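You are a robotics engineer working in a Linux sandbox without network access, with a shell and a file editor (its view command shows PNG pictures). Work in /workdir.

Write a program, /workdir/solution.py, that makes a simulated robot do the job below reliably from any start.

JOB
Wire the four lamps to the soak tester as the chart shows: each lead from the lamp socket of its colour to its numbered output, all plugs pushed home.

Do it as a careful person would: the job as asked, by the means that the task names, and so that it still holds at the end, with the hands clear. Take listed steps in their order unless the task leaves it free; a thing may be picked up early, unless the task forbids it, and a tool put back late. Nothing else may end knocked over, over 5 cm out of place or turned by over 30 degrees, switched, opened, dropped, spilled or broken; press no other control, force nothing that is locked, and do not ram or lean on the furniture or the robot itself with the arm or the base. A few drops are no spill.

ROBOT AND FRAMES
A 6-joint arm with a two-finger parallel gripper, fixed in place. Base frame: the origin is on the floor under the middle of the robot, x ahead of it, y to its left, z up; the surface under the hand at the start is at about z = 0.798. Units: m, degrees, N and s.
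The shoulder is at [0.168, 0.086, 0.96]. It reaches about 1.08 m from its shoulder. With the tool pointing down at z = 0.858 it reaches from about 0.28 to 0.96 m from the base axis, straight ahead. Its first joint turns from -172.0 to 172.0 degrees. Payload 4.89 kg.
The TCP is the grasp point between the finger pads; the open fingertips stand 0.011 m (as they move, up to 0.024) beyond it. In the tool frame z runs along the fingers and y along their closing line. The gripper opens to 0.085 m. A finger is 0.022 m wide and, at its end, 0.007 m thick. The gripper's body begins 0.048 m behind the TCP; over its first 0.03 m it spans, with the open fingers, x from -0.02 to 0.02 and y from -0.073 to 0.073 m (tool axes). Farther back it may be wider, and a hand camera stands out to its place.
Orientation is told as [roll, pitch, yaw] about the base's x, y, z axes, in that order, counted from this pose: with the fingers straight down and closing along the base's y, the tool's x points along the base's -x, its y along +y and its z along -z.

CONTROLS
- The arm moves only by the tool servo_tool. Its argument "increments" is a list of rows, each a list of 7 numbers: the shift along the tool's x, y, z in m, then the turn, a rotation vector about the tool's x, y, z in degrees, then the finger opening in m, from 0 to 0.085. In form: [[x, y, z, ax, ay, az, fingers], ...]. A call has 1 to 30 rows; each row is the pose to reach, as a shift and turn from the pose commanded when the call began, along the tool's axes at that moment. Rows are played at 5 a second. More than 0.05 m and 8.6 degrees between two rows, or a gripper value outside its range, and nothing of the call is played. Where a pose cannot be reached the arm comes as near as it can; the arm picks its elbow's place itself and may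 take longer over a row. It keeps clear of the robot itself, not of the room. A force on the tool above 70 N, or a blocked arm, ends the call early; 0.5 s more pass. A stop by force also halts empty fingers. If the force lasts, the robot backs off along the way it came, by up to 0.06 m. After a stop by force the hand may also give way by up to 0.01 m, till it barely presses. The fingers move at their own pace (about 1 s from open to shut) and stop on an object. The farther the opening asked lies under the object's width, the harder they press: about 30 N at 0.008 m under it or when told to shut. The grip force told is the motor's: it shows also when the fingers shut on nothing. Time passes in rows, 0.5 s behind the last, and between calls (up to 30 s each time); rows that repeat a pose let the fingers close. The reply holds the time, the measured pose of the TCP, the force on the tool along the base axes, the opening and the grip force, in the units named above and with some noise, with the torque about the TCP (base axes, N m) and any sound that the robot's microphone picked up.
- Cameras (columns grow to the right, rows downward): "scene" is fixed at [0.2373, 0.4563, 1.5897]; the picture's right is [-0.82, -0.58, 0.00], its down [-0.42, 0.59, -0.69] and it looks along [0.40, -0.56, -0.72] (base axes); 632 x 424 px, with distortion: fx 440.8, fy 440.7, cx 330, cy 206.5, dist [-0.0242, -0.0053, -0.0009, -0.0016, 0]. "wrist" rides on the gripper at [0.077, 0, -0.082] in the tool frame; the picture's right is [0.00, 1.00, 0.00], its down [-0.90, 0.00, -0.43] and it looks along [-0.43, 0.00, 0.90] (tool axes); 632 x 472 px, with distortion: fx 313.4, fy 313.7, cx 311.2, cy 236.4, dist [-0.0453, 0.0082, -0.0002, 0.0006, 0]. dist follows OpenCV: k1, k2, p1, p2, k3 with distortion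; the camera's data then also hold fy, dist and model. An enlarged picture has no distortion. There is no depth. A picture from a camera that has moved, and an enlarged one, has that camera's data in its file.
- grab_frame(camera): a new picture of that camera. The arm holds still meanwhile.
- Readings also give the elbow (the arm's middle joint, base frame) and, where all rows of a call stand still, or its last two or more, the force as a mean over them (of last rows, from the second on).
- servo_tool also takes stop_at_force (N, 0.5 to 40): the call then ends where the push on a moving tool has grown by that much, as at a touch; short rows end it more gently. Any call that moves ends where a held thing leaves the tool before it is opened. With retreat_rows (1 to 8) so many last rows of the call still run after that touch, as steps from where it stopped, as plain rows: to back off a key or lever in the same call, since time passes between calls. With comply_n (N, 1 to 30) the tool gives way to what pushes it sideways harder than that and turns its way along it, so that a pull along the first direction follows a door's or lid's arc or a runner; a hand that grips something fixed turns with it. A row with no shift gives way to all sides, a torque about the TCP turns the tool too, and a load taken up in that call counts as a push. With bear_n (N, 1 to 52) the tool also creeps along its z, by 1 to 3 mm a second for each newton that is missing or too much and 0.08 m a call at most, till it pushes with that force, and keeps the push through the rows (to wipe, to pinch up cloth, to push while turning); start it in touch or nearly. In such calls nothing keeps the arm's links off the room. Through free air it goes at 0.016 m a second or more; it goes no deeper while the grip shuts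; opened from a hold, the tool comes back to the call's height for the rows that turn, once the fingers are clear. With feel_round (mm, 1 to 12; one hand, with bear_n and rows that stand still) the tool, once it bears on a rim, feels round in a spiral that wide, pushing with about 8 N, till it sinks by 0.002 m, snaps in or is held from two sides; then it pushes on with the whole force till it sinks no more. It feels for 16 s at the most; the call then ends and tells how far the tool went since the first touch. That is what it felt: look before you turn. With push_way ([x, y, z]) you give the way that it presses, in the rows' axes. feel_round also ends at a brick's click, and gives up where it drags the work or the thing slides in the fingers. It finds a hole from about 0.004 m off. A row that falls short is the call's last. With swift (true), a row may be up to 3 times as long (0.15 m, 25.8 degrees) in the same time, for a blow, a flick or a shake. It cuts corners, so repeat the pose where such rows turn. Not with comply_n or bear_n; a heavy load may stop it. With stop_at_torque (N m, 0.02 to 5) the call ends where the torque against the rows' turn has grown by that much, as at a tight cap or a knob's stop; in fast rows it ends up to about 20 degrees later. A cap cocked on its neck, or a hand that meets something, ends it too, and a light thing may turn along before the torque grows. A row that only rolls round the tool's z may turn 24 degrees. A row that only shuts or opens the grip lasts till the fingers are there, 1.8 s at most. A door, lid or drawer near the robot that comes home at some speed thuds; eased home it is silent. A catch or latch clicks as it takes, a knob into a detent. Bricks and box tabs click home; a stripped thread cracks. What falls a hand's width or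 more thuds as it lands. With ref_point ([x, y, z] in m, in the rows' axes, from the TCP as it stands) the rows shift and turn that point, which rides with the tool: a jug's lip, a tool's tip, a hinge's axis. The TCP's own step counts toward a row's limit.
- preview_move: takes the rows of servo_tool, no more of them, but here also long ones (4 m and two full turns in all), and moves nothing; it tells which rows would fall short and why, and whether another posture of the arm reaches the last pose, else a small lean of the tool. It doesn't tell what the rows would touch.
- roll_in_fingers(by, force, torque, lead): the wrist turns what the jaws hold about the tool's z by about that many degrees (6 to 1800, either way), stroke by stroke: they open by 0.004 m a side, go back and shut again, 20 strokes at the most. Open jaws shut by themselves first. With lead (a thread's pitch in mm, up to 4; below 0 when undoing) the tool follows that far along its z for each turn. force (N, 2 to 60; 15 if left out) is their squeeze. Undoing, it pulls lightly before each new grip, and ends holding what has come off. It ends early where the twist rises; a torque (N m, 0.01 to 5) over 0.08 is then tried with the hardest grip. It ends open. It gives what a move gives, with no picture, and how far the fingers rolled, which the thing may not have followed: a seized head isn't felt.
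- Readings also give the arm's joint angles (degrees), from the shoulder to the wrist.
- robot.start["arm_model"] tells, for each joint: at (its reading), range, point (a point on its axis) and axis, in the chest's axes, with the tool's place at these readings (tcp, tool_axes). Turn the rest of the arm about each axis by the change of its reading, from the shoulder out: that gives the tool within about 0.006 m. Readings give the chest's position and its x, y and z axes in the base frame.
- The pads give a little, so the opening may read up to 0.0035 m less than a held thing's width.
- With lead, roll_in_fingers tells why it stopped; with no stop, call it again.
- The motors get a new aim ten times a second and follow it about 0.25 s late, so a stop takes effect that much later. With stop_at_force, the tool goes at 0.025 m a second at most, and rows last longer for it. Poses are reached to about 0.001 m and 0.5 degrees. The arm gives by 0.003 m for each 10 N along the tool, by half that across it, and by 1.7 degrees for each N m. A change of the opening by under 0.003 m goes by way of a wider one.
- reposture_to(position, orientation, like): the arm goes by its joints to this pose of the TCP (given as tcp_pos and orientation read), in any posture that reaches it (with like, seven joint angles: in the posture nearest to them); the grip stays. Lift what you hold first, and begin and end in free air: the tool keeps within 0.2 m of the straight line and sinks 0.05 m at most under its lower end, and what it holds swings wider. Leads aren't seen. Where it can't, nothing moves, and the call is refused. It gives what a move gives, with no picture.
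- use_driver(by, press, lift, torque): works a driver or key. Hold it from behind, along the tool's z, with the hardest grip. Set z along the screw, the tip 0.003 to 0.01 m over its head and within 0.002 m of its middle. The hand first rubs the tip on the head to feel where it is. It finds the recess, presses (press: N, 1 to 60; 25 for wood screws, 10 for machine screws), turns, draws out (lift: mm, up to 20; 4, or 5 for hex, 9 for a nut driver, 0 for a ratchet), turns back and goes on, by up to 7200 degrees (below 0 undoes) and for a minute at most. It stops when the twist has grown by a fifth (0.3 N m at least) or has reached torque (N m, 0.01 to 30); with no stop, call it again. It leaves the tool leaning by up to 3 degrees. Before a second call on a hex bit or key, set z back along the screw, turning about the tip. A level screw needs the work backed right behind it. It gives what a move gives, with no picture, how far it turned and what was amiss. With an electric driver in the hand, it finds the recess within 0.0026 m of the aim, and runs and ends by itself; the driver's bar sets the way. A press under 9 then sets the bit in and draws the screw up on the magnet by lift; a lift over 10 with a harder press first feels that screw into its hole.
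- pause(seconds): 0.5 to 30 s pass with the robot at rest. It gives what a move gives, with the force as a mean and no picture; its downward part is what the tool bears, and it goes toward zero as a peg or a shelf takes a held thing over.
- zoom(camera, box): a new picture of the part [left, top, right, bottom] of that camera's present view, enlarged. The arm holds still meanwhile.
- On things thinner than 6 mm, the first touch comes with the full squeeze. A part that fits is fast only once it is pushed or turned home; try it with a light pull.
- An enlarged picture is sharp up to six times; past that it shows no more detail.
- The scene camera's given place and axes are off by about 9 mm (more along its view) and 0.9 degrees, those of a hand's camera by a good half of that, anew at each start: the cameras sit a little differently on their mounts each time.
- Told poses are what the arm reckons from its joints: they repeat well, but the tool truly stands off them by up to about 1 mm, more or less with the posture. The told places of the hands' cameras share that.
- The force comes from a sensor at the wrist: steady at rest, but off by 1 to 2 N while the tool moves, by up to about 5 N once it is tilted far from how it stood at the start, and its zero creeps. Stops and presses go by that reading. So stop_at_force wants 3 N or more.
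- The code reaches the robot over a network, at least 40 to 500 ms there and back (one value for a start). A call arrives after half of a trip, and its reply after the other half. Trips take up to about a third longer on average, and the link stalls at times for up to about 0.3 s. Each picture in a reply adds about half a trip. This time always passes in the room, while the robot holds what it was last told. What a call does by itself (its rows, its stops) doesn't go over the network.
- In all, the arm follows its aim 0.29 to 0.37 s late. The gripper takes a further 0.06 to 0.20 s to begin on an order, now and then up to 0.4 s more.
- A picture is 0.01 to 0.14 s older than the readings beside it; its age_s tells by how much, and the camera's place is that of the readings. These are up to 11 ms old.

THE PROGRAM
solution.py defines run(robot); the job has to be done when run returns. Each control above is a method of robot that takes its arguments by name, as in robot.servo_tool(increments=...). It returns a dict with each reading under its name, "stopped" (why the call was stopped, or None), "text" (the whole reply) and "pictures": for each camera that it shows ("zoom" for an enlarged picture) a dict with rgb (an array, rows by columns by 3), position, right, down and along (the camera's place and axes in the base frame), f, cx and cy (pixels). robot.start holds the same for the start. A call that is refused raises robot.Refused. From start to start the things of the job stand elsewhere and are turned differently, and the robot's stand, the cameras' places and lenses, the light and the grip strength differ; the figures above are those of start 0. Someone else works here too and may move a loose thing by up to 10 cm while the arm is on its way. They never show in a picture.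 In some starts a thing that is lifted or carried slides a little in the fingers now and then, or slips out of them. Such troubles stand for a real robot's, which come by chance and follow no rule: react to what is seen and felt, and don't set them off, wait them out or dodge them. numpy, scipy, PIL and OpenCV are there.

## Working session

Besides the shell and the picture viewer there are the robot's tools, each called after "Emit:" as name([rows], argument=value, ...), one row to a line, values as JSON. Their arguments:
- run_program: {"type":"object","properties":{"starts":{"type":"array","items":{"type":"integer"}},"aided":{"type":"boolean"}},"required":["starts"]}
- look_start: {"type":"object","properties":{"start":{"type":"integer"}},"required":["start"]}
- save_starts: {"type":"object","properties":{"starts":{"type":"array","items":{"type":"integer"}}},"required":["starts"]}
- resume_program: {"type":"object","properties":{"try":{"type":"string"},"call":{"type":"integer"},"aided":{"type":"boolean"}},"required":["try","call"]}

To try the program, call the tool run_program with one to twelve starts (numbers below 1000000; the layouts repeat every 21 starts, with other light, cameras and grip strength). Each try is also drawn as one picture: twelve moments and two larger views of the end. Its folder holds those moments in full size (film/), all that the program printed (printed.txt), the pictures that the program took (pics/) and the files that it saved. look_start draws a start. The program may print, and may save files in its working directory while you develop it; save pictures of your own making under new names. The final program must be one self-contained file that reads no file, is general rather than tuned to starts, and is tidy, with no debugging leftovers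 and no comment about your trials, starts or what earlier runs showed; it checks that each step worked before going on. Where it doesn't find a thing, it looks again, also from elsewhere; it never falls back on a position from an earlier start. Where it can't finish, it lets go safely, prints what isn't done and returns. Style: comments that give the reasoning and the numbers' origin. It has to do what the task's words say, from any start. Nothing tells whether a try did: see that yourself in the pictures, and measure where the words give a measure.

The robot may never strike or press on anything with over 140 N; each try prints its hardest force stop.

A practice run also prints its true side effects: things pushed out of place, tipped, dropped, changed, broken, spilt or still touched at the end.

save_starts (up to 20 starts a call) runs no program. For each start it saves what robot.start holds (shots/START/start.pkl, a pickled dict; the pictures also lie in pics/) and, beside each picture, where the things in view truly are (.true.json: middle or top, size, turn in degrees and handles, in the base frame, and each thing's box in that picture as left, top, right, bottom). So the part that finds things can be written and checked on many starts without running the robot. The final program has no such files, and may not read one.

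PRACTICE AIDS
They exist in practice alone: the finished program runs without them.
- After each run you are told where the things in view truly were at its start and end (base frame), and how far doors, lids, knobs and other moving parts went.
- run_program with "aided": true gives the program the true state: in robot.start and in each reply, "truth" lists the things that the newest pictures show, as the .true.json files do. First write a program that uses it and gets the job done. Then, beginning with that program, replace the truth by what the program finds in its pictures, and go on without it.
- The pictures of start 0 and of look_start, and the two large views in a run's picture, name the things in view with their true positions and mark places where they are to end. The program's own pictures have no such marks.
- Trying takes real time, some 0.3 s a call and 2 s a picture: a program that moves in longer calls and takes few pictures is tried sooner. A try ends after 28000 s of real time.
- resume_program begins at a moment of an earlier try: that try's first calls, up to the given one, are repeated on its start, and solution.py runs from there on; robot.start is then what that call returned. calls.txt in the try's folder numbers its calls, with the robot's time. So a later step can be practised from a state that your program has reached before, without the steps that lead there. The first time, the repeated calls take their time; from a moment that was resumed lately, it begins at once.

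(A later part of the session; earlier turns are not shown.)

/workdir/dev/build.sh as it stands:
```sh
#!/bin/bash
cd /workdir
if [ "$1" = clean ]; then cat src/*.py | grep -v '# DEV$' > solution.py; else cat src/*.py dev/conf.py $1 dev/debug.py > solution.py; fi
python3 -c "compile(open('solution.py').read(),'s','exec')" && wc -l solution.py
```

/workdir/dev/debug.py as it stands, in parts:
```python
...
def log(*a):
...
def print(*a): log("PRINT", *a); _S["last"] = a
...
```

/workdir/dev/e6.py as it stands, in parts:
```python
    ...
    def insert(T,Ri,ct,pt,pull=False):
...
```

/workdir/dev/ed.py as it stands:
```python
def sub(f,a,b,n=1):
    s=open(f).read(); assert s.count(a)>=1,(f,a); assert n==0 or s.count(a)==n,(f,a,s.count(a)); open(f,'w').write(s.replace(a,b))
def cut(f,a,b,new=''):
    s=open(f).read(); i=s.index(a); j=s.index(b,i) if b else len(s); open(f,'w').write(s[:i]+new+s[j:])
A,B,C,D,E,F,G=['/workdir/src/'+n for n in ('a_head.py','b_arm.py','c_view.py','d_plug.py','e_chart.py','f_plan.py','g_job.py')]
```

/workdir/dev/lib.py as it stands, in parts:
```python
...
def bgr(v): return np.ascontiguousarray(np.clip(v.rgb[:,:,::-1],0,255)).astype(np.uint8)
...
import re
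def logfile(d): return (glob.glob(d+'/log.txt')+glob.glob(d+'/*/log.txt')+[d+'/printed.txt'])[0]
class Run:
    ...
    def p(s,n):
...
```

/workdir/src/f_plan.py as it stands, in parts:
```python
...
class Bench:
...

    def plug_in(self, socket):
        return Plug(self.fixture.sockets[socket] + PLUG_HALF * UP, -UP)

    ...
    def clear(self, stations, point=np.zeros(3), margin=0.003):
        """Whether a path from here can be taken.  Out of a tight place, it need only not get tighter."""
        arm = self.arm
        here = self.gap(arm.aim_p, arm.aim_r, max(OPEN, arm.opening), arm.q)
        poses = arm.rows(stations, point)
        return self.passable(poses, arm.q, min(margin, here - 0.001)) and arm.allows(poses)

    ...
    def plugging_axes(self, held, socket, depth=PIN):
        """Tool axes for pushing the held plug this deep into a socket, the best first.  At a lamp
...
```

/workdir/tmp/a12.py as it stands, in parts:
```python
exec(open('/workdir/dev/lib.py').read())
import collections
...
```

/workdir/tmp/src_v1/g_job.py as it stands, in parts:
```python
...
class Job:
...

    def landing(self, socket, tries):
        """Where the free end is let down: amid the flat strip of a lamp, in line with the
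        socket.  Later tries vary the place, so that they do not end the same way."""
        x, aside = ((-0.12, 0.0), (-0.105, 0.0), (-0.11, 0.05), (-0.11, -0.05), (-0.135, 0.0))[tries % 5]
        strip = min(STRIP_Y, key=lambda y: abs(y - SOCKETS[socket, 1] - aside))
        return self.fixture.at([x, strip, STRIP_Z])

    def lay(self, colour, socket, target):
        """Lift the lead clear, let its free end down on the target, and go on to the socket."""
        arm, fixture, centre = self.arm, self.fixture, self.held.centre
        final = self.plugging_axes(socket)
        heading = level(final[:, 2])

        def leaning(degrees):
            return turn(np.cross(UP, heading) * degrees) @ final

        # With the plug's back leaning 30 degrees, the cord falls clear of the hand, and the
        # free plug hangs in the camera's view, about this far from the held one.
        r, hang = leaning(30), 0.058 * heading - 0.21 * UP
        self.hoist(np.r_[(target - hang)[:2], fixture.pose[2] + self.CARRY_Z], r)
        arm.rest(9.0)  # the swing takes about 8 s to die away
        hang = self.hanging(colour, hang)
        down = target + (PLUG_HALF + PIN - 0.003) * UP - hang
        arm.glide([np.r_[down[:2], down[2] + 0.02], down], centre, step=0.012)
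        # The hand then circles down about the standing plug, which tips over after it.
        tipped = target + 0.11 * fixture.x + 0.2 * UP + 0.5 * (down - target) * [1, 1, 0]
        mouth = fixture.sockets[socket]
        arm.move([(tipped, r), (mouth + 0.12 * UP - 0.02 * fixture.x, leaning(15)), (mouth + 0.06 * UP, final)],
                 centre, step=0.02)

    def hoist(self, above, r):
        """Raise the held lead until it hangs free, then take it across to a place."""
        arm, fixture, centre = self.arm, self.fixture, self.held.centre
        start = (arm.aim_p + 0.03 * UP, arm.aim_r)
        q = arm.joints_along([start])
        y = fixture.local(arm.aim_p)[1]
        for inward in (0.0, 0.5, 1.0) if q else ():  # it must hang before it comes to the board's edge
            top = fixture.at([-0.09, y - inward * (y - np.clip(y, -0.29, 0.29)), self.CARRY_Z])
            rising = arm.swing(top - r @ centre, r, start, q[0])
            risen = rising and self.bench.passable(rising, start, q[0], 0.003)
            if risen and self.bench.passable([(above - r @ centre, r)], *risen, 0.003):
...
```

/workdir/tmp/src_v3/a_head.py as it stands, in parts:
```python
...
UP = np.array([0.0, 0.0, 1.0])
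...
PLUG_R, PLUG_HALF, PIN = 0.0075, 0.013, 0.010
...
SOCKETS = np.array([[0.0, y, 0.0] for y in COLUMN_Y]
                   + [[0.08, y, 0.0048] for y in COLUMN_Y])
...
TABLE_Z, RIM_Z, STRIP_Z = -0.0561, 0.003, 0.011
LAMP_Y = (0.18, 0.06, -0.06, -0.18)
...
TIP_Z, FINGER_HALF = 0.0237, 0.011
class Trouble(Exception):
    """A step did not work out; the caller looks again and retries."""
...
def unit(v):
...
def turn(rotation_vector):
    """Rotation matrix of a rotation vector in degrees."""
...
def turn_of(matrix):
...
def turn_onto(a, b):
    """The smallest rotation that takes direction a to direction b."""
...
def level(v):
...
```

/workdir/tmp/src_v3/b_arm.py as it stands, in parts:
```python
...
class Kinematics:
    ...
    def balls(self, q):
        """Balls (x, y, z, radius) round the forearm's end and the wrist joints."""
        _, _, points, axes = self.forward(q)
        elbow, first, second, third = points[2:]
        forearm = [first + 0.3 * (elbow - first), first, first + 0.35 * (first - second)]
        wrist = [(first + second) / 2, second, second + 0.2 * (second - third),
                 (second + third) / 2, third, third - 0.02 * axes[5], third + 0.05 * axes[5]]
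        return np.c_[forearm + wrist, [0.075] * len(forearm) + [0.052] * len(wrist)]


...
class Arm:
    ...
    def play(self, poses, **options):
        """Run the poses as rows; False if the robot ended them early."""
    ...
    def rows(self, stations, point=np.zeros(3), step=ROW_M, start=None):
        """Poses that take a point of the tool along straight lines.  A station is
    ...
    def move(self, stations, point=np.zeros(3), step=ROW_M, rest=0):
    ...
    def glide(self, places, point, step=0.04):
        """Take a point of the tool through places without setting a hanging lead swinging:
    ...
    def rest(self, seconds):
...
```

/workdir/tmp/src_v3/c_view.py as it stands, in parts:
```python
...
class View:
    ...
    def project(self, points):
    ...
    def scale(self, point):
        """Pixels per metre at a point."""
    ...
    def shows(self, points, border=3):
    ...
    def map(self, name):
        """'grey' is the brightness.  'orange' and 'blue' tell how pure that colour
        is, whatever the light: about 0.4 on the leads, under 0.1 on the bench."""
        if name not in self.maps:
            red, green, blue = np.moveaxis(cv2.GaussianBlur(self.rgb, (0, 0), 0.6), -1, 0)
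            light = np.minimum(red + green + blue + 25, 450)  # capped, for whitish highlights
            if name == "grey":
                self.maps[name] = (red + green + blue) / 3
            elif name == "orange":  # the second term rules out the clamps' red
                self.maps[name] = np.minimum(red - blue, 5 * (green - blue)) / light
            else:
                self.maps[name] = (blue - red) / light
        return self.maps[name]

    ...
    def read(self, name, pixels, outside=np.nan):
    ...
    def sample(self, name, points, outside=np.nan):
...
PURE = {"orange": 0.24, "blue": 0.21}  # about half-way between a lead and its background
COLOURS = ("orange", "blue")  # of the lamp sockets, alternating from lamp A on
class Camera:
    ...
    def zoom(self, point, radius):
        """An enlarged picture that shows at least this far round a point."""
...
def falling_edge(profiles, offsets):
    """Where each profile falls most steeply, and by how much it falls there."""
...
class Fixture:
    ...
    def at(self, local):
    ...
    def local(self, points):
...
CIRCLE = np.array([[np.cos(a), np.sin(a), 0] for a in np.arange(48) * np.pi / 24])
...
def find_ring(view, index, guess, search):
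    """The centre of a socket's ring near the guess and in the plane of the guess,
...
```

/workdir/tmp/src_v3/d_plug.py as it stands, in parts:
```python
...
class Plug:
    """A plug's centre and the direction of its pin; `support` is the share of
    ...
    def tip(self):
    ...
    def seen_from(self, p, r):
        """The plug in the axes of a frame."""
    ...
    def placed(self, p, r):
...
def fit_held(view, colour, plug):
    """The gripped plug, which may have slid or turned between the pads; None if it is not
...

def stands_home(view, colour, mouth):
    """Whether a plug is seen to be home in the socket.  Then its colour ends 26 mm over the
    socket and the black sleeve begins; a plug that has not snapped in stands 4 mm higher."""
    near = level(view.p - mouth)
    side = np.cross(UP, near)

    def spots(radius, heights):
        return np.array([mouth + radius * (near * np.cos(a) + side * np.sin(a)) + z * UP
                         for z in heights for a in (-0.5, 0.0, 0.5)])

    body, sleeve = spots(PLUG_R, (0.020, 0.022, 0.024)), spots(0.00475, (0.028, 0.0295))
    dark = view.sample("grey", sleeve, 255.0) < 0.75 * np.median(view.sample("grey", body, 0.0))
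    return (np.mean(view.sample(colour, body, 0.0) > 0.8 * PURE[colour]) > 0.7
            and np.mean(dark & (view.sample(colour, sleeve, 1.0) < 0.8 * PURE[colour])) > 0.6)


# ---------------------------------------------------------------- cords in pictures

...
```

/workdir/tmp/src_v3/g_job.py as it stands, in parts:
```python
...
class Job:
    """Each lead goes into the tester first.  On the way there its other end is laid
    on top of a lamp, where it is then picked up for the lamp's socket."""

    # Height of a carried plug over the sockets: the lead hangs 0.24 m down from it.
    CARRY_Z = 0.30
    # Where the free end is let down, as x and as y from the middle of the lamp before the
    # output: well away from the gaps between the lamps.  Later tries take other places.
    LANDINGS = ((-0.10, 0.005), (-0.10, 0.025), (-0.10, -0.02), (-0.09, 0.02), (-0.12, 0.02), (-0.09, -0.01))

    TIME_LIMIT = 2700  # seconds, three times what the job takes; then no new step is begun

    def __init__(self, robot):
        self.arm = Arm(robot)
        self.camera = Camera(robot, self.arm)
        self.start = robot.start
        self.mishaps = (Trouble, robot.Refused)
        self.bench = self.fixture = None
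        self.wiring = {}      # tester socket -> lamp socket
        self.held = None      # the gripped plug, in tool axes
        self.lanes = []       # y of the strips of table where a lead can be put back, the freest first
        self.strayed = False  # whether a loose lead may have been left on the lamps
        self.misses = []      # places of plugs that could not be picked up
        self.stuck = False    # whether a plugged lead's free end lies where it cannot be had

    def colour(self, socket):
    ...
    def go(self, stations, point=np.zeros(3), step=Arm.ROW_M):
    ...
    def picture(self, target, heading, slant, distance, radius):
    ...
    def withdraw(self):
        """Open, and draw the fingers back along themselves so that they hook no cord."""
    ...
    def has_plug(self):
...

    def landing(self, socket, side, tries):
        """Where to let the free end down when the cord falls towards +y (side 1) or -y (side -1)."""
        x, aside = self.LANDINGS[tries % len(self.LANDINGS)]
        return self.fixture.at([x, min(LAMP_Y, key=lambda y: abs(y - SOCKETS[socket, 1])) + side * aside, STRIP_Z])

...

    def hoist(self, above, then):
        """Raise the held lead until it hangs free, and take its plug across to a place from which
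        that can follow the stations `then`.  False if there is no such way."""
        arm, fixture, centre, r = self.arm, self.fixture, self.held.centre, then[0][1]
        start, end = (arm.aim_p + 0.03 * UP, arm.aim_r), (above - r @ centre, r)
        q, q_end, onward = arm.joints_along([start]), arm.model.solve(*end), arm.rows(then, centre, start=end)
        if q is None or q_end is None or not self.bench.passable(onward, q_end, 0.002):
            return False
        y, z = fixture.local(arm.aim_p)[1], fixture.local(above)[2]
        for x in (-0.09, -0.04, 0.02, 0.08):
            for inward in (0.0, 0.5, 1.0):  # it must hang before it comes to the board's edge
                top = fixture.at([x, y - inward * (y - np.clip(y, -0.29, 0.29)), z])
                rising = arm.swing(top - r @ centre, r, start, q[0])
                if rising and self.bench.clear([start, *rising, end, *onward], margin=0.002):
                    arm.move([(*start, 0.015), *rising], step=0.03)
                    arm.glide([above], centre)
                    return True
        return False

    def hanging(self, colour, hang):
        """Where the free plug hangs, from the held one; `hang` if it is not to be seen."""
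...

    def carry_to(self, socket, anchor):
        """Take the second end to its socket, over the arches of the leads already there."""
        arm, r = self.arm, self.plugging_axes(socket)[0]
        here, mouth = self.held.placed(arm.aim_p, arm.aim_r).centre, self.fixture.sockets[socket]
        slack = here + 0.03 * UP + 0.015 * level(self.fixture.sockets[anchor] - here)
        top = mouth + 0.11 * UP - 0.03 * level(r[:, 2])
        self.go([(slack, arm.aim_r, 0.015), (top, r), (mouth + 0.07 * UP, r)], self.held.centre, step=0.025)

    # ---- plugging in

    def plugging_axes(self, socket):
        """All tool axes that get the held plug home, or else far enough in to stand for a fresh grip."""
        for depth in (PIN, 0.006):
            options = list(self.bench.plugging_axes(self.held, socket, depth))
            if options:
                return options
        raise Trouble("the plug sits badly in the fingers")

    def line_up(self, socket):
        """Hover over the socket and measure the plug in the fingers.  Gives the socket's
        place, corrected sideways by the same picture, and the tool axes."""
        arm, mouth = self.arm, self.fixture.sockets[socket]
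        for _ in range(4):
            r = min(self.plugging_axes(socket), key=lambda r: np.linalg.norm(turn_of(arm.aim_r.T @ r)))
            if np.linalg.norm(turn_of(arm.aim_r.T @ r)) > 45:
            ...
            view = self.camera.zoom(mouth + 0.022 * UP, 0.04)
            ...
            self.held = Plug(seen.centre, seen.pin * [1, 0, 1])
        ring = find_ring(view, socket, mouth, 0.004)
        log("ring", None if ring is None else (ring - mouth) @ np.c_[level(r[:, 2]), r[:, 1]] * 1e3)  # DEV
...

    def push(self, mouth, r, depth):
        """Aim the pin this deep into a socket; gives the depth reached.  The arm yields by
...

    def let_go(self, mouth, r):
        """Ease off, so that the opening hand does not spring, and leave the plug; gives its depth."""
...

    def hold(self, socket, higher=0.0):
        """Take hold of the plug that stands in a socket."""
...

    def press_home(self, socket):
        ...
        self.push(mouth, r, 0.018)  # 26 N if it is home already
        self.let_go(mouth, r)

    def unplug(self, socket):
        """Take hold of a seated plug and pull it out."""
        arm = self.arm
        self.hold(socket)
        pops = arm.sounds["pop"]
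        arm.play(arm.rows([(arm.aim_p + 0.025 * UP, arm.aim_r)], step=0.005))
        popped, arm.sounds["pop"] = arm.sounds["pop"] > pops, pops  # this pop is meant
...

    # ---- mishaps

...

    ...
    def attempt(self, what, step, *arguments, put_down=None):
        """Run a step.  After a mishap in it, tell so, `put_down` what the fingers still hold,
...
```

View /workdir/tmp/m.png

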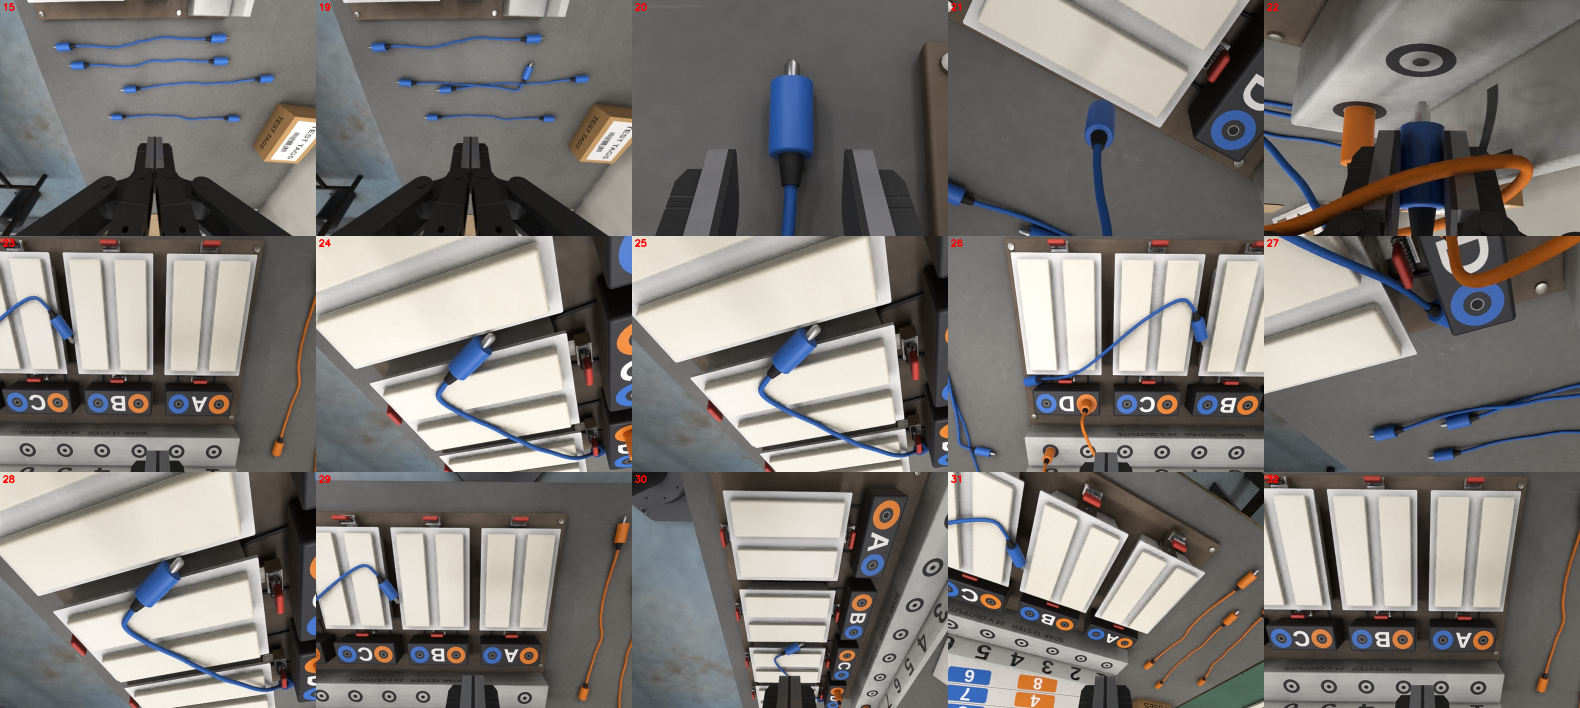

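```bash
cd /workdir; python3 - <<'E'
exec(open('dev/ed.py').read())
cut(B,'''        elbow, first, second, third = points[2:]''','''        return np.c_[forearm + wrist''','''        elbow, first, second, flange = points[2:]
        third = flange - 0.1 * axes[5]  # where the last two axes cross
        forearm = [first + 0.3 * (elbow - first), first, first + 0.35 * (first - second)]
        wrist = [(first + second) / 2, second + 0.3 * (second - third), second, (second + third) / 2,
                 *(third + along * axes[5] for along in (-0.03, 0.0, 0.05, 0.1, 0.15))]
''')
cut(G,'''    # Where the free end is let down, as x''','''    TIME_LIMIT =''','''    # Where the free plug's pin is set down, as x and as y from the middle of a lamp.  The plug
    # comes to lie some 40 mm nearer to the tester and 18 mm towards -y, which is then amid the
    # lamp's flat top, 85 mm wide.  Later tries take other places.
    LANDINGS = ((-0.16, 0.018), (-0.16, 0.008), (-0.145, 0.026), (-0.16, -0.002), (-0.13, 0.018), (-0.145, -0.01))
    # The hand's heading while the lead hangs: half-way between the lamps and the row of outputs,
    # which leaves the cord just enough twist for its arch to lean towards the finished leads.
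    HANG_HEADING = -124

''')
cut(G,'''    def landing(self, socket, side, tries):''','''    def hoist(self''','''    def landing(self, socket, tries):
        """Where to let the free end down.  The cord draws it a fifth of the way to the output's column."""
        x, aside = self.LANDINGS[tries % len(self.LANDINGS)]
        column = SOCKETS[socket, 1]
        lamp = min(LAMP_Y, key=lambda y: abs(y - column))
        return self.fixture.at([x, lamp + aside - 0.2 * (column - lamp), STRIP_Z])

    def descent(self, target, hang, socket, final, heading):
        """Stations of the held plug.  It stands the free one on the target and circles down about it
        at the lead's length, so that the free one tips over after it and is never pushed."""
        mouth = self.fixture.sockets[socket]
        down, end = target + (PLUG_HALF + PIN - 0.002) * UP - hang, mouth + 0.06 * UP
        first = unit(down - target)
        sweep = turn_of(turn_onto(first, unit(end - target)))
        circle = [target + radius * turn(sweep * share) @ first
                  for share, radius in ((0.25, 0.243), (0.5, 0.248), (0.75, 0.25))]
        # The plug's back leans towards the target, so the cord falls that way, clear of the hand.
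        tilt = np.cross(UP, level(target - mouth))
        swivel = turn_of(turn_onto(level(final[:, 2]), self.fixture.heading(heading)))
        return [(place, turn(tilt * lean) @ turn(swivel * share) @ final)
                for place, lean, share in zip([down, *circle, end], (32, 32, 30, 25, 0), (1, 1, 1, 0.5, 0))]

    def lay(self, socket, tries):
        """Lift the lead clear, let its free end down on a lamp, and go on to the socket."""
        arm, fixture, centre = self.arm, self.fixture, self.held.centre
        # A board that stands close leaves the upper arm little room, so the end may have to land further on.
        for final, further, turned in itertools.product(self.plugging_axes(socket), (0, 0.015, 0.03, 0.05), (0, 15, -15)):
            target, heading = self.landing(socket, tries) + further * fixture.x, self.HANG_HEADING + turned
            hang = 0.055 * fixture.heading(heading - 30) - 0.21 * UP  # about here hangs the free plug, from the held one
            stations = self.descent(target, hang, socket, final, heading)
            if self.hoist(np.r_[stations[0][0][:2], fixture.pose[2] + self.CARRY_Z], stations):
                break
        else:
            raise Trouble("no clear way to lift the lead")
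        log("laying", further, turned, fixture.local(final[:, 2] + fixture.pose[:3]))  # DEV
        arm.rest(6.0)  # the swing takes this long to die away
        if not self.has_plug():
            raise Trouble("the plug has slipped")
        (down, _), *circle = self.descent(target, self.hanging(self.colour(socket), hang), socket, final, heading)
        if not self.bench.clear([(down, arm.aim_r), *circle], centre, margin=0.0):
            (down, _), *circle = stations
        arm.glide([down + 0.02 * UP, down], centre, step=0.012)
        arm.move(circle, centre, step=0.02)

''')
cut(G,'''    def carry_to(self''','''    # ---- plugging in''','''    def carry_to(self, socket, anchor):
        """Take the second end to its socket, over the arches of the leads already there."""
        arm, r = self.arm, self.plugging_axes(socket)[0]
        here, mouth = self.held.placed(arm.aim_p, arm.aim_r).centre, self.fixture.sockets[socket]
        slack = here + 0.03 * UP + 0.015 * level(self.fixture.sockets[anchor] - here)
        top = mouth + 0.11 * UP - 0.03 * level(r[:, 2])
        self.go([(slack, arm.aim_r, 0.015), (top, r)], self.held.centre, step=0.025)
        self.stand_off(socket)

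    def stand_off(self, socket):
        """Come down short of the socket.  Going on level from there, the hand pushes other
        cords aside, where from above it would press them down and catch them under the plug."""
        r, hover = self.arm.aim_r, self.fixture.sockets[socket] + self.HOVER * UP
        for back in (0.035, 0.02, 0.0):
            stations = [(hover - back * level(r[:, 2]), r)]
            if self.bench.clear(stations + [(hover, r)], self.held.tip, margin=0.001):
                return self.arm.move(stations, self.held.tip, step=0.025)

''')
sub(G,'''    CARRY_Z = 0.30
''','''    CARRY_Z = 0.30
    HOVER = 0.015  # height of the pin over its socket, from where the hand camera sees both
''')
cut(G,'''        arm, mouth = self.arm, self.fixture.sockets[socket]
        for _ in range(4):''','''        ring = find_ring(view, socket''','''        arm, mouth, hidden = self.arm, self.fixture.sockets[socket], 0
        for _ in range(5):
            r = min(self.plugging_axes(socket), key=lambda r: np.linalg.norm(turn_of(arm.aim_r.T @ r)))
            if np.linalg.norm(turn_of(arm.aim_r.T @ r)) > 45:
                raise Trouble("the plug sits badly in the fingers")
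            arm.move([(mouth + self.HOVER * UP, r)], self.held.tip, step=0.015, rest=2)
            view = self.camera.zoom(mouth + 0.022 * UP, 0.04)
            if not self.has_plug():
                raise Trouble("the plug has slipped")
            seen = fit_held(view, self.colour(socket), self.held.placed(arm.p, arm.r))
            seen, across = seen and seen.seen_from(arm.p, arm.r), np.cross([0, 1, 0], self.held.pin)
            log("held:", seen and "slide %.1f depth %.1f y %.1f tilt %.1f" % ((seen.tip - self.held.tip) @ self.held.pin * 1e3, (seen.tip - self.held.tip) @ across * 1e3, seen.centre[1] * 1e3, np.degrees(np.arcsin(seen.pin @ across))))  # DEV
            # Half a pad's width off, it would not be held: then another cord has spoilt the picture.
            if seen is None or abs((seen.centre - self.held.centre) @ across) > FINGER_HALF:
                hidden += 1
                if hidden == 2:
                    break
                self.stand_off(socket)
            elif abs((seen.tip - self.held.tip) @ across) < 0.0015 and abs(seen.pin @ across) < 0.07:
                # That depth and a tilt of 4 degrees are within the picture's doubt.
                self.held = Plug(seen.centre - across * ((seen.centre - self.held.centre) @ across), self.held.pin)
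                break
            else:
                self.held = Plug(seen.centre, seen.pin * [1, 0, 1])
''')
cut(G,'''    def plug_in(self, socket):
        arm = self.arm''','''    def let_go(self''','''    def insert(self, mouth, r):
        """Feel for the socket and push the pin in; gives the place where it went in, or None."""
        arm = self.arm
        # The picture tells least along the fingers' heading, so the pin tries that way first.
        for ahead, aside in ((0, 0), (2, 0), (-2, 0), (0, 2), (0, -2), (4, 0), (-4, 0),
                             (2, 2), (-2, -2), (2, -2), (-2, 2), (6, 0), (-6, 0)):
            aim = mouth + (ahead * level(r[:, 2]) + aside * r[:, 1]) * 1e-3
            lifted = np.r_[(arm.aim_p + arm.aim_r @ self.held.tip)[:2], mouth[2] + 0.003]
            arm.move([(lifted, r), (aim + 0.003 * UP, r)], self.held.tip, step=0.008)
            # The socket's face stops the pin within 1 mm and its rim within 2.  Its mouth lets
            # the pin in under about 6 N, and the plug snaps home under about 12 N.
            if all(self.push(aim, r, depth) > least
                   for depth, least in ((0.0045, 0.001), (0.007, 0.0022), (0.0155, 0.005))):
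                return aim
        return None

    def pull(self):
        """Draw the held plug straight up out of its socket; whether it popped."""
        arm = self.arm
        pops = arm.sounds["pop"]
        arm.play(arm.rows([(arm.p + 0.025 * UP, arm.aim_r)], step=0.005))
        popped, arm.sounds["pop"] = arm.sounds["pop"] > pops, pops  # this pop is meant
        return popped

    def plug_in(self, socket):
        """Push the held plug home.  If it stops short, another cord may be caught under it
        or under the fingers, so it is drawn out and brought up again from the side."""
        arm = self.arm
        for last in (False, False, True):
            mouth, r = self.line_up(socket)
            room = next(self.bench.plugging_axes(self.held, socket), None) is not None
            snaps, aim = arm.sounds["snap"], self.insert(mouth, r)
            if aim is not None:
                if arm.sounds["snap"] == snaps:
                    self.push(aim, r, 0.02)
                home = self.ease_off(aim, r) > self.HOME and arm.sounds["snap"] > snaps
                if home or last or not room:
                    break
            self.pull()
            self.stand_off(socket)
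        else:
            raise Trouble("the pin does not find the socket")
        self.bench.seated.add(socket)
        self.withdraw()
        if not home:  # the fingertips may have been in the way
            self.attempt("Pressing a plug home", self.press_home, socket)
        if arm.sounds["snap"] == snaps:
            self.unplug(socket)
            raise Trouble("the plug does not snap home")

''')
cut(G,'''    def let_go(self''','''    def hold(self''','''    def ease_off(self, mouth, r):
        """Take the push back to about 2 N, so that the opening hand does not spring; gives the pin's depth."""
        return self.push(mouth, r, mouth[2] - self.held.placed(self.arm.p, self.arm.r).tip[2] + 0.001)

''')
sub(G,'''        self.let_go(mouth, r)
''','''        self.ease_off(mouth, r)
        self.withdraw()
''')
cut(G,'''        arm = self.arm
        self.hold(socket)
        pops''','''            self.held = None
            raise Trouble("the fingers slipped off''','''        self.hold(socket)
        if not self.pull() and not self.has_plug():
''')
sub(G,'''    # Where the free plug's pin''','''    HOME = 0.0083  # a pin that is home reads 9.4 mm deep, give or take 0.35
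    # Where the free plug's pin''')
E
dev/build.sh; (python3 tmp/t11.py 0 2 4 9 1 13| cut -c1-600 & python3 tmp/t11.py 10 16 17 3 5 19 | cut -c1-600; wait)
```

```text
1877 solution.py
0 16 13 {'o15(0.21,0.28) nogrip': 1}
2 16 12 {}
4 16 13 {}
9 16 14 {'o14(-0.06,-0.46) nogrip': 1}
1 16 12 {'o9(0.18,0.29) nogrip': 1}
13 16 12 {}
10 16 13 {'o8(-0.19,-0.35) lay MOCK unreachable': 1, 'o8(0.17,-0.37) lay MOCK unreachable': 1}
16 16 13 {}
17 16 13 {}
3 16 14 {}
5 16 16 {'o14(0.18,-0.49) nogrip': 1}
19 16 14 {'o8(0.16,-0.29) nogrip': 1}
```

```bash
cd /workdir; python3 - <<'E'
exec(open('dev/ed.py').read())
cut(G,'''    def pull(self):''','''    def plug_in(self''','''    def pull(self, socket):
        """Draw the held plug straight up, out of the socket."""
        arm = self.arm
        pops = arm.sounds["pop"]
        arm.play(arm.rows([(arm.p + 0.025 * UP, arm.aim_r)], step=0.005))
        popped, arm.sounds["pop"] = arm.sounds["pop"] > pops, pops  # this pop is meant
        if not popped and not self.has_plug():
            self.held = None
            raise Trouble("the fingers slipped off the plug")
        self.bench.seated.discard(socket)

''')
sub(G,'''            if aim is not None:
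                if arm.sounds''','''            if aim is not None:
                self.bench.seated.add(socket)
                if arm.sounds''')
sub(G,'''            self.pull()
            self.stand_off''','''            self.pull(socket)
            self.stand_off''')
sub(G,'''        self.bench.seated.add(socket)
        self.withdraw()
        if not home''','''        self.withdraw()
        if not home''')
cut(G,'''        if not self.pull() and not self.has_plug():''','''    # ---- mishaps''','''        self.pull(socket)

''')
cut(D,'''def stands_home(view''','''# ---------------------------------------------------------------- cords in''','''def socket_shows(view, socket, colour, mouth):
    """What a picture tells of a socket: "home", "high", "empty", or None if it is hidden.  The
    colour of a plug that is home ends 26 mm over the socket, where the black sleeve begins; one
    that has not snapped in stands 3 mm higher or more."""
    near = level(view.p - mouth)
    side = np.cross(UP, near)

    def spots(radius, heights):
        return np.array([mouth + radius * (near * np.cos(a) + side * np.sin(a)) + z * UP
                         for z in heights for a in (-0.4, 0.0, 0.4)])

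    def coloured(points, name=colour):
        return view.sample(name, points, 0.0) > 0.8 * PURE[name]

    # A plug hides the hole, which tells it from the coloured ring round an empty socket.
    hole, body = mouth + 0.0025 * CIRCLE[::4], spots(PLUG_R, (0.020, 0.022, 0.024))
    if not view.shows(np.vstack([hole, spots(0.0, [0.032])])).all():
        return None
    if np.mean([coloured(hole, name) for name in COLOURS]) < 0.05:
        return "empty" if find_ring(view, socket, mouth, 0.002) is not None else None
    if coloured(hole).mean() < 0.7 or coloured(body).mean() < 0.7:
        return None
    sleeve = spots(0.00475, (0.0278, 0.029))
    dark = view.sample("grey", sleeve) < 0.75 * np.median(view.sample("grey", body))
    if np.mean(dark & ~coloured(sleeve)) > 0.6:
        return "home"
    return "high" if coloured(spots(PLUG_R, (0.026, 0.0278))).all() else None


''')
E
cat > tmp/i1.py <<'E'
exec(open('/workdir/dev/lib.py').read())
W={10:0, 8:1, 9:2, 12:3, 11:4, 14:5, 15:6, 13:7}
crops={k:[] for k in ("home","high","empty",None)}
for d in sorted(glob.glob('runs/019_*')+glob.glob('runs/023_*')):
    R=Run(d[5:]); ps=[int(p) for t,p in re.findall(r'\[(\d+)s c\d+ p(\d+)\] inspect',open(d+'/log.txt').read()) if int(t)<2300][:40]
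    for n in ps:
        v=R.p(n)
        for s in range(16):
            m=R.fx.sockets[s]
            if not v.shows(np.array([m,m+.032*UP]),25).all(): continue
            r=socket_shows(v,s,COLOURS[W.get(s,s)%2],m)
            u=v.project(m+.016*UP); k=v.scale(m)*.026
            M=np.array([[40/k,0,40-u[0]*40/k],[0,40/k,40-u[1]*40/k]])
            crops[r].append((cv2.warpAffine(bgr(v),M,(80,80)),f'{d[6:8]}.{d[14:]}:{n}/{s}'))
print({k:len(v) for k,v in crops.items()})
pickle.dump(crops,open('tmp/crops.pkl','wb'))
rng=np.random.default_rng(0); rows=[]
for k,n in (("home",60),("high",20),("empty",60),(None,60)):
    c=crops[k]; c=[c[i] for i in rng.permutation(len(c))[:n]]; c+=[(np.zeros((80,80,3),np.uint8),'')]*(n-len(c))
    for im,l in c: cv2.putText(im,l,(0,8),0,.28,(0,255,0),1)
    rows+=[np.hstack([x[0] for x in c[i:i+20]]) for i in range(0,n,20)]+[np.full((8,1600,3),255,np.uint8)]
cv2.imwrite('tmp/m.png',np.vstack(rows))
E
python3 tmp/i1.py
```

```text
{'home': 639, 'high': 478, 'empty': 117, None: 121}
```

View /workdir/tmp/m.png

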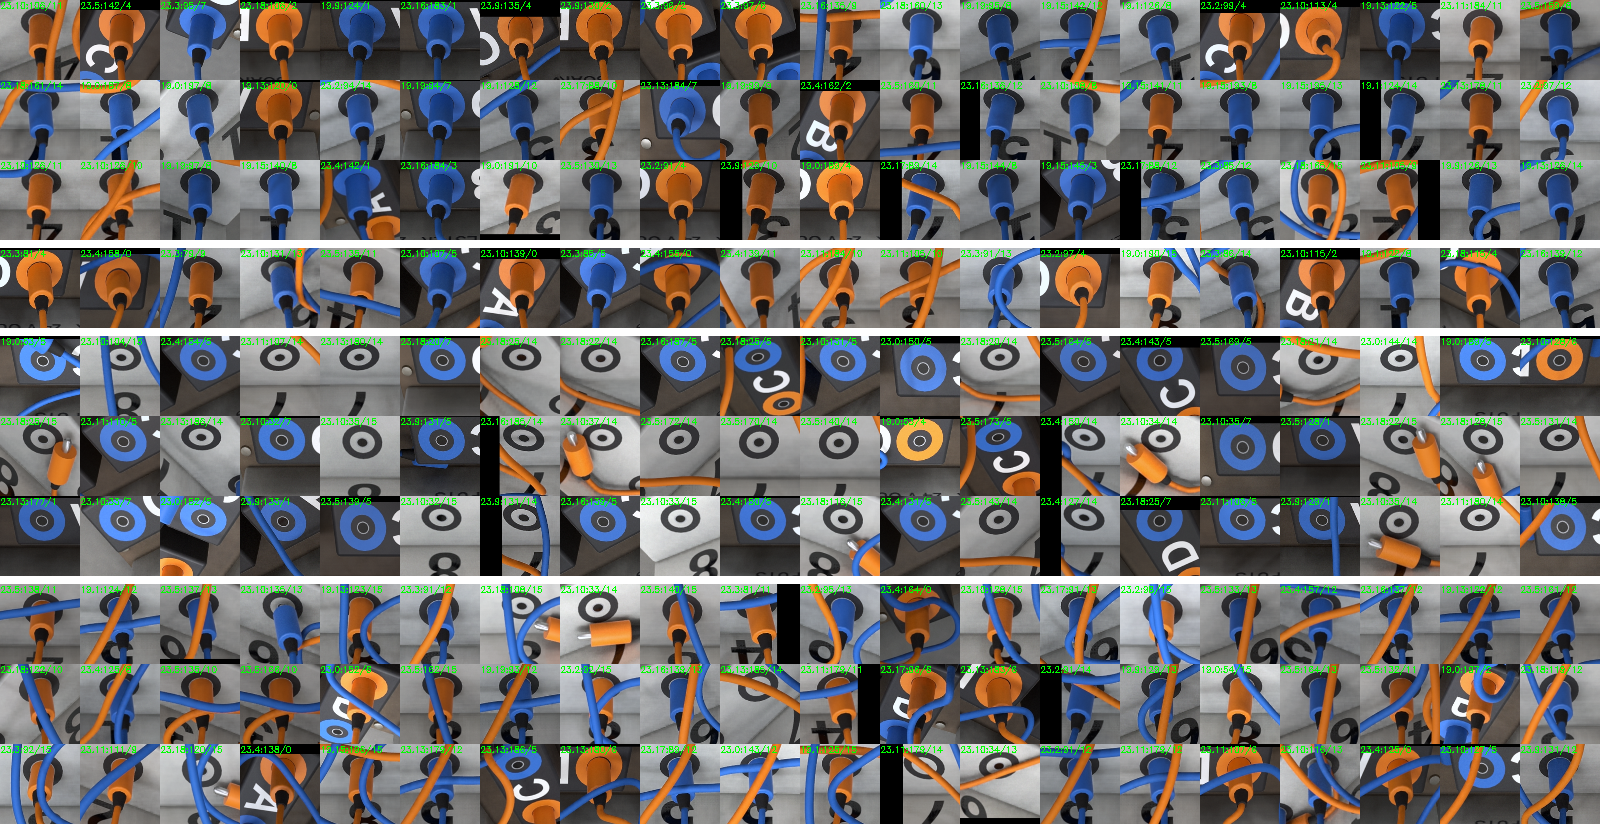

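```bash
cd /workdir; python3 - <<'E'
exec(open('dev/ed.py').read())
cut(D,'''def socket_shows(view''','''# ---------------------------------------------------------------- cords in''','''def socket_shows(view, socket, colour, mouth):
    """What a picture tells of a socket: "home", "high", "empty", or None if it is hidden.  The
    colour of a plug that is home ends 26 mm over the socket, where the black sleeve begins; one
    that has not snapped in stands 3 mm higher or more."""
    near = level(view.p - mouth)
    side = np.cross(UP, near)

    def spots(radius, heights):
        return np.array([[mouth + radius * (near * np.cos(a) + side * np.sin(a)) + z * UP for z in heights]
                         for a in (-0.4, 0.0, 0.4)])

    def coloured(points, name=colour):
        return view.sample(name, points, 0.0) > 0.8 * PURE[name]

    hole, heights = mouth + 0.0025 * CIRCLE[::4], np.arange(0.020, 0.036, 0.0002)
    if not view.shows(np.vstack([hole, mouth + 0.04 * UP])).all():
        return None
    if np.mean([coloured(hole, name) for name in COLOURS]) < 0.05:
        return "empty" if find_ring(view, socket, mouth, 0.002) is not None else None
    # A plug hides the hole, which tells it from the coloured ring round an empty socket.
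    if coloured(hole).mean() < 0.7 and coloured(spots(PLUG_R, (0.012, 0.015, 0.018))).mean() < 0.7:
        return None
    line = spots(0.00475, heights)  # up the body, over its back and along the sleeve
    grey, body = view.sample("grey", line), coloured(line)
    if not body.any():
        return None
    sleeve = np.mean((grey < 0.75 * np.median(grey[body])) & ~body & ~coloured(line, COLOURS[colour == "orange"]), axis=0) > 0.5
    foot = next((i for i in range(15, len(heights) - 12) if sleeve[i:i + 12].all() and body[:, i - 15:i - 3].mean() > 0.8), None)
    LAST.append(None if foot is None else heights[foot])  # DEV
    if foot is None:
        return None
    return "home" if heights[foot] < 0.0283 else "high"


''')
E
sed -i 's/^W=/LAST=[]\nW=/; s/^print({k/print(np.unique(np.round(np.array([x for x in LAST if x])*2e3)\/2,return_counts=True))\nprint({k/' tmp/i1.py; python3 tmp/i1.py
```

```text
(array([24. , 24.5, 25. , 25.5, 26. , 26.5, 27. , 27.5, 28. , 28.5, 29. , 29.5, 30. , 30.5, 31. , 31.5, 32. , 32.5, 33. , 33.5]), array([  2,   1,   2,   5,  13,  30, 173, 236, 319, 103,  86,  31,  30,  16,  11,  12,  18,   4,   2,   2]))
{'home': 781, 'high': 315, 'empty': 117, None: 142}
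```

View /workdir/tmp/m.png

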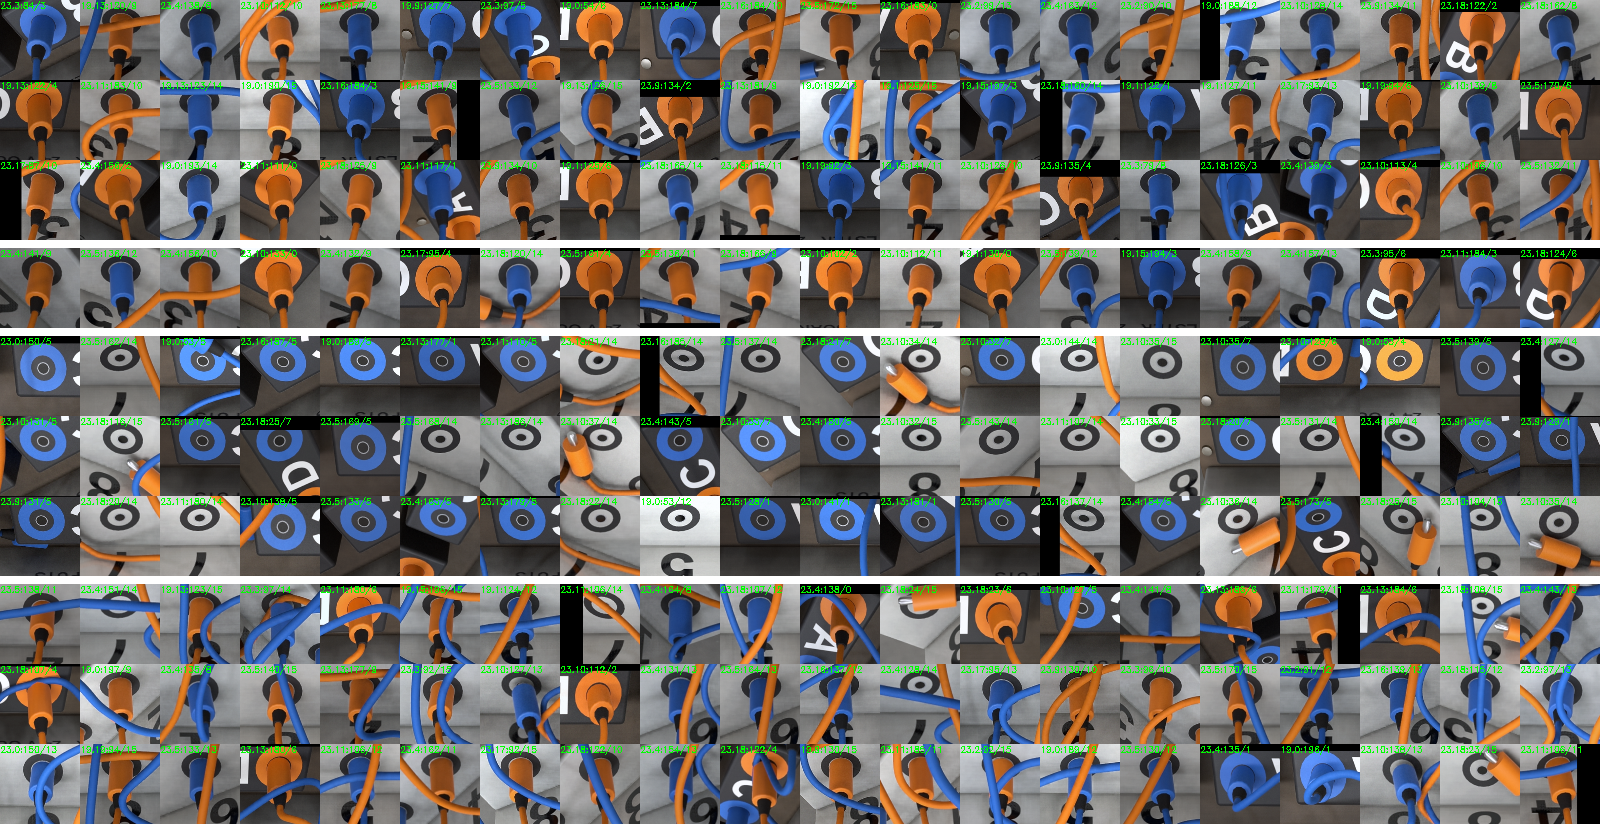

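```bash
cd /workdir; python3 - <<'E'
exec(open('dev/ed.py').read())
cut(D,'''def socket_shows(view''','''# ---------------------------------------------------------------- cords in''','''def socket_shows(view, socket, colour, mouth):
    """What a picture tells of a socket: "home", "high", "empty", or None if it is hidden.  The
    black sleeve of a plug that is home begins 26 mm over the socket; one that has not snapped
    in stands 3 mm higher or more."""

    def coloured(points, name=colour):
        return view.sample(name, points, 0.0) > 0.8 * PURE[name]

    hole, heights = mouth + 0.0025 * CIRCLE[::4], np.arange(0.016, 0.038, 0.0002)
    if not view.shows(np.vstack([hole, mouth + 0.04 * UP])).all():
        return None
    if np.mean([coloured(hole, name) for name in COLOURS]) < 0.05:
        return "empty" if find_ring(view, socket, mouth, 0.002) is not None else None
    # Three lines up the body, over its back and along the sleeve, whose radius is 4.75 mm.
    near = [turn(UP * degrees) @ level(view.p - mouth) for degrees in (-20, 0, 20)]
    lines = mouth + 0.00475 * np.array(near)[:, None] + heights[:, None] * UP
    body = coloured(lines)
    foot, fall = falling_edge(np.mean(view.sample("bright", lines), axis=0), heights)
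    above, below = (np.abs(heights - foot - middle) < 0.002 for middle in (0.003, -0.003))
    bright = view.sample("bright", lines)
    # A plug hides the hole, which tells it from the coloured ring round an empty socket.
    if not (coloured(hole).mean() > 0.7 and body[:, below].sum() > 45 and above.sum() > 10
            and np.percentile(bright[:, above], 70) < 0.5 * np.median(bright[:, below])):
        return None
    LAST.append(foot)  # DEV
    return "home" if foot < 0.0283 else "high"


''')
sub(C,'''        """'grey' is the brightness.  'orange' and 'blue' tell how pure that colour
        is, whatever the light: about 0.4 on the leads, under 0.1 on the bench."""''','''        """'grey' is the mean of the channels and 'bright' the strongest.  'orange' and 'blue' tell how
        pure that colour is, whatever the light: about 0.4 on the leads, under 0.1 on the bench."""''')
sub(C,'''            elif name == "orange":''','''            elif name == "bright":
                self.maps[name] = np.max([red, green, blue], axis=0)
            elif name == "orange":''')
E
python3 tmp/i1.py
```

```text
(array([22. , 22.5, 24. , 24.5, 25. , 25.5, 26. , 26.5, 27. , 27.5, 28. , 28.5, 29. , 29.5, 30. , 30.5, 31. , 31.5, 32. , 32.5, 33. , 33.5, 34. ]), array([  1,   1,   1,   5,   9,  23,  96, 268, 307, 162,  70,  48,  24,  12,  17,  16,   8,   4,   2,   4,   4,   1,   1]))
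{'home': 951, 'high': 133, 'empty': 117, None: 154}
```

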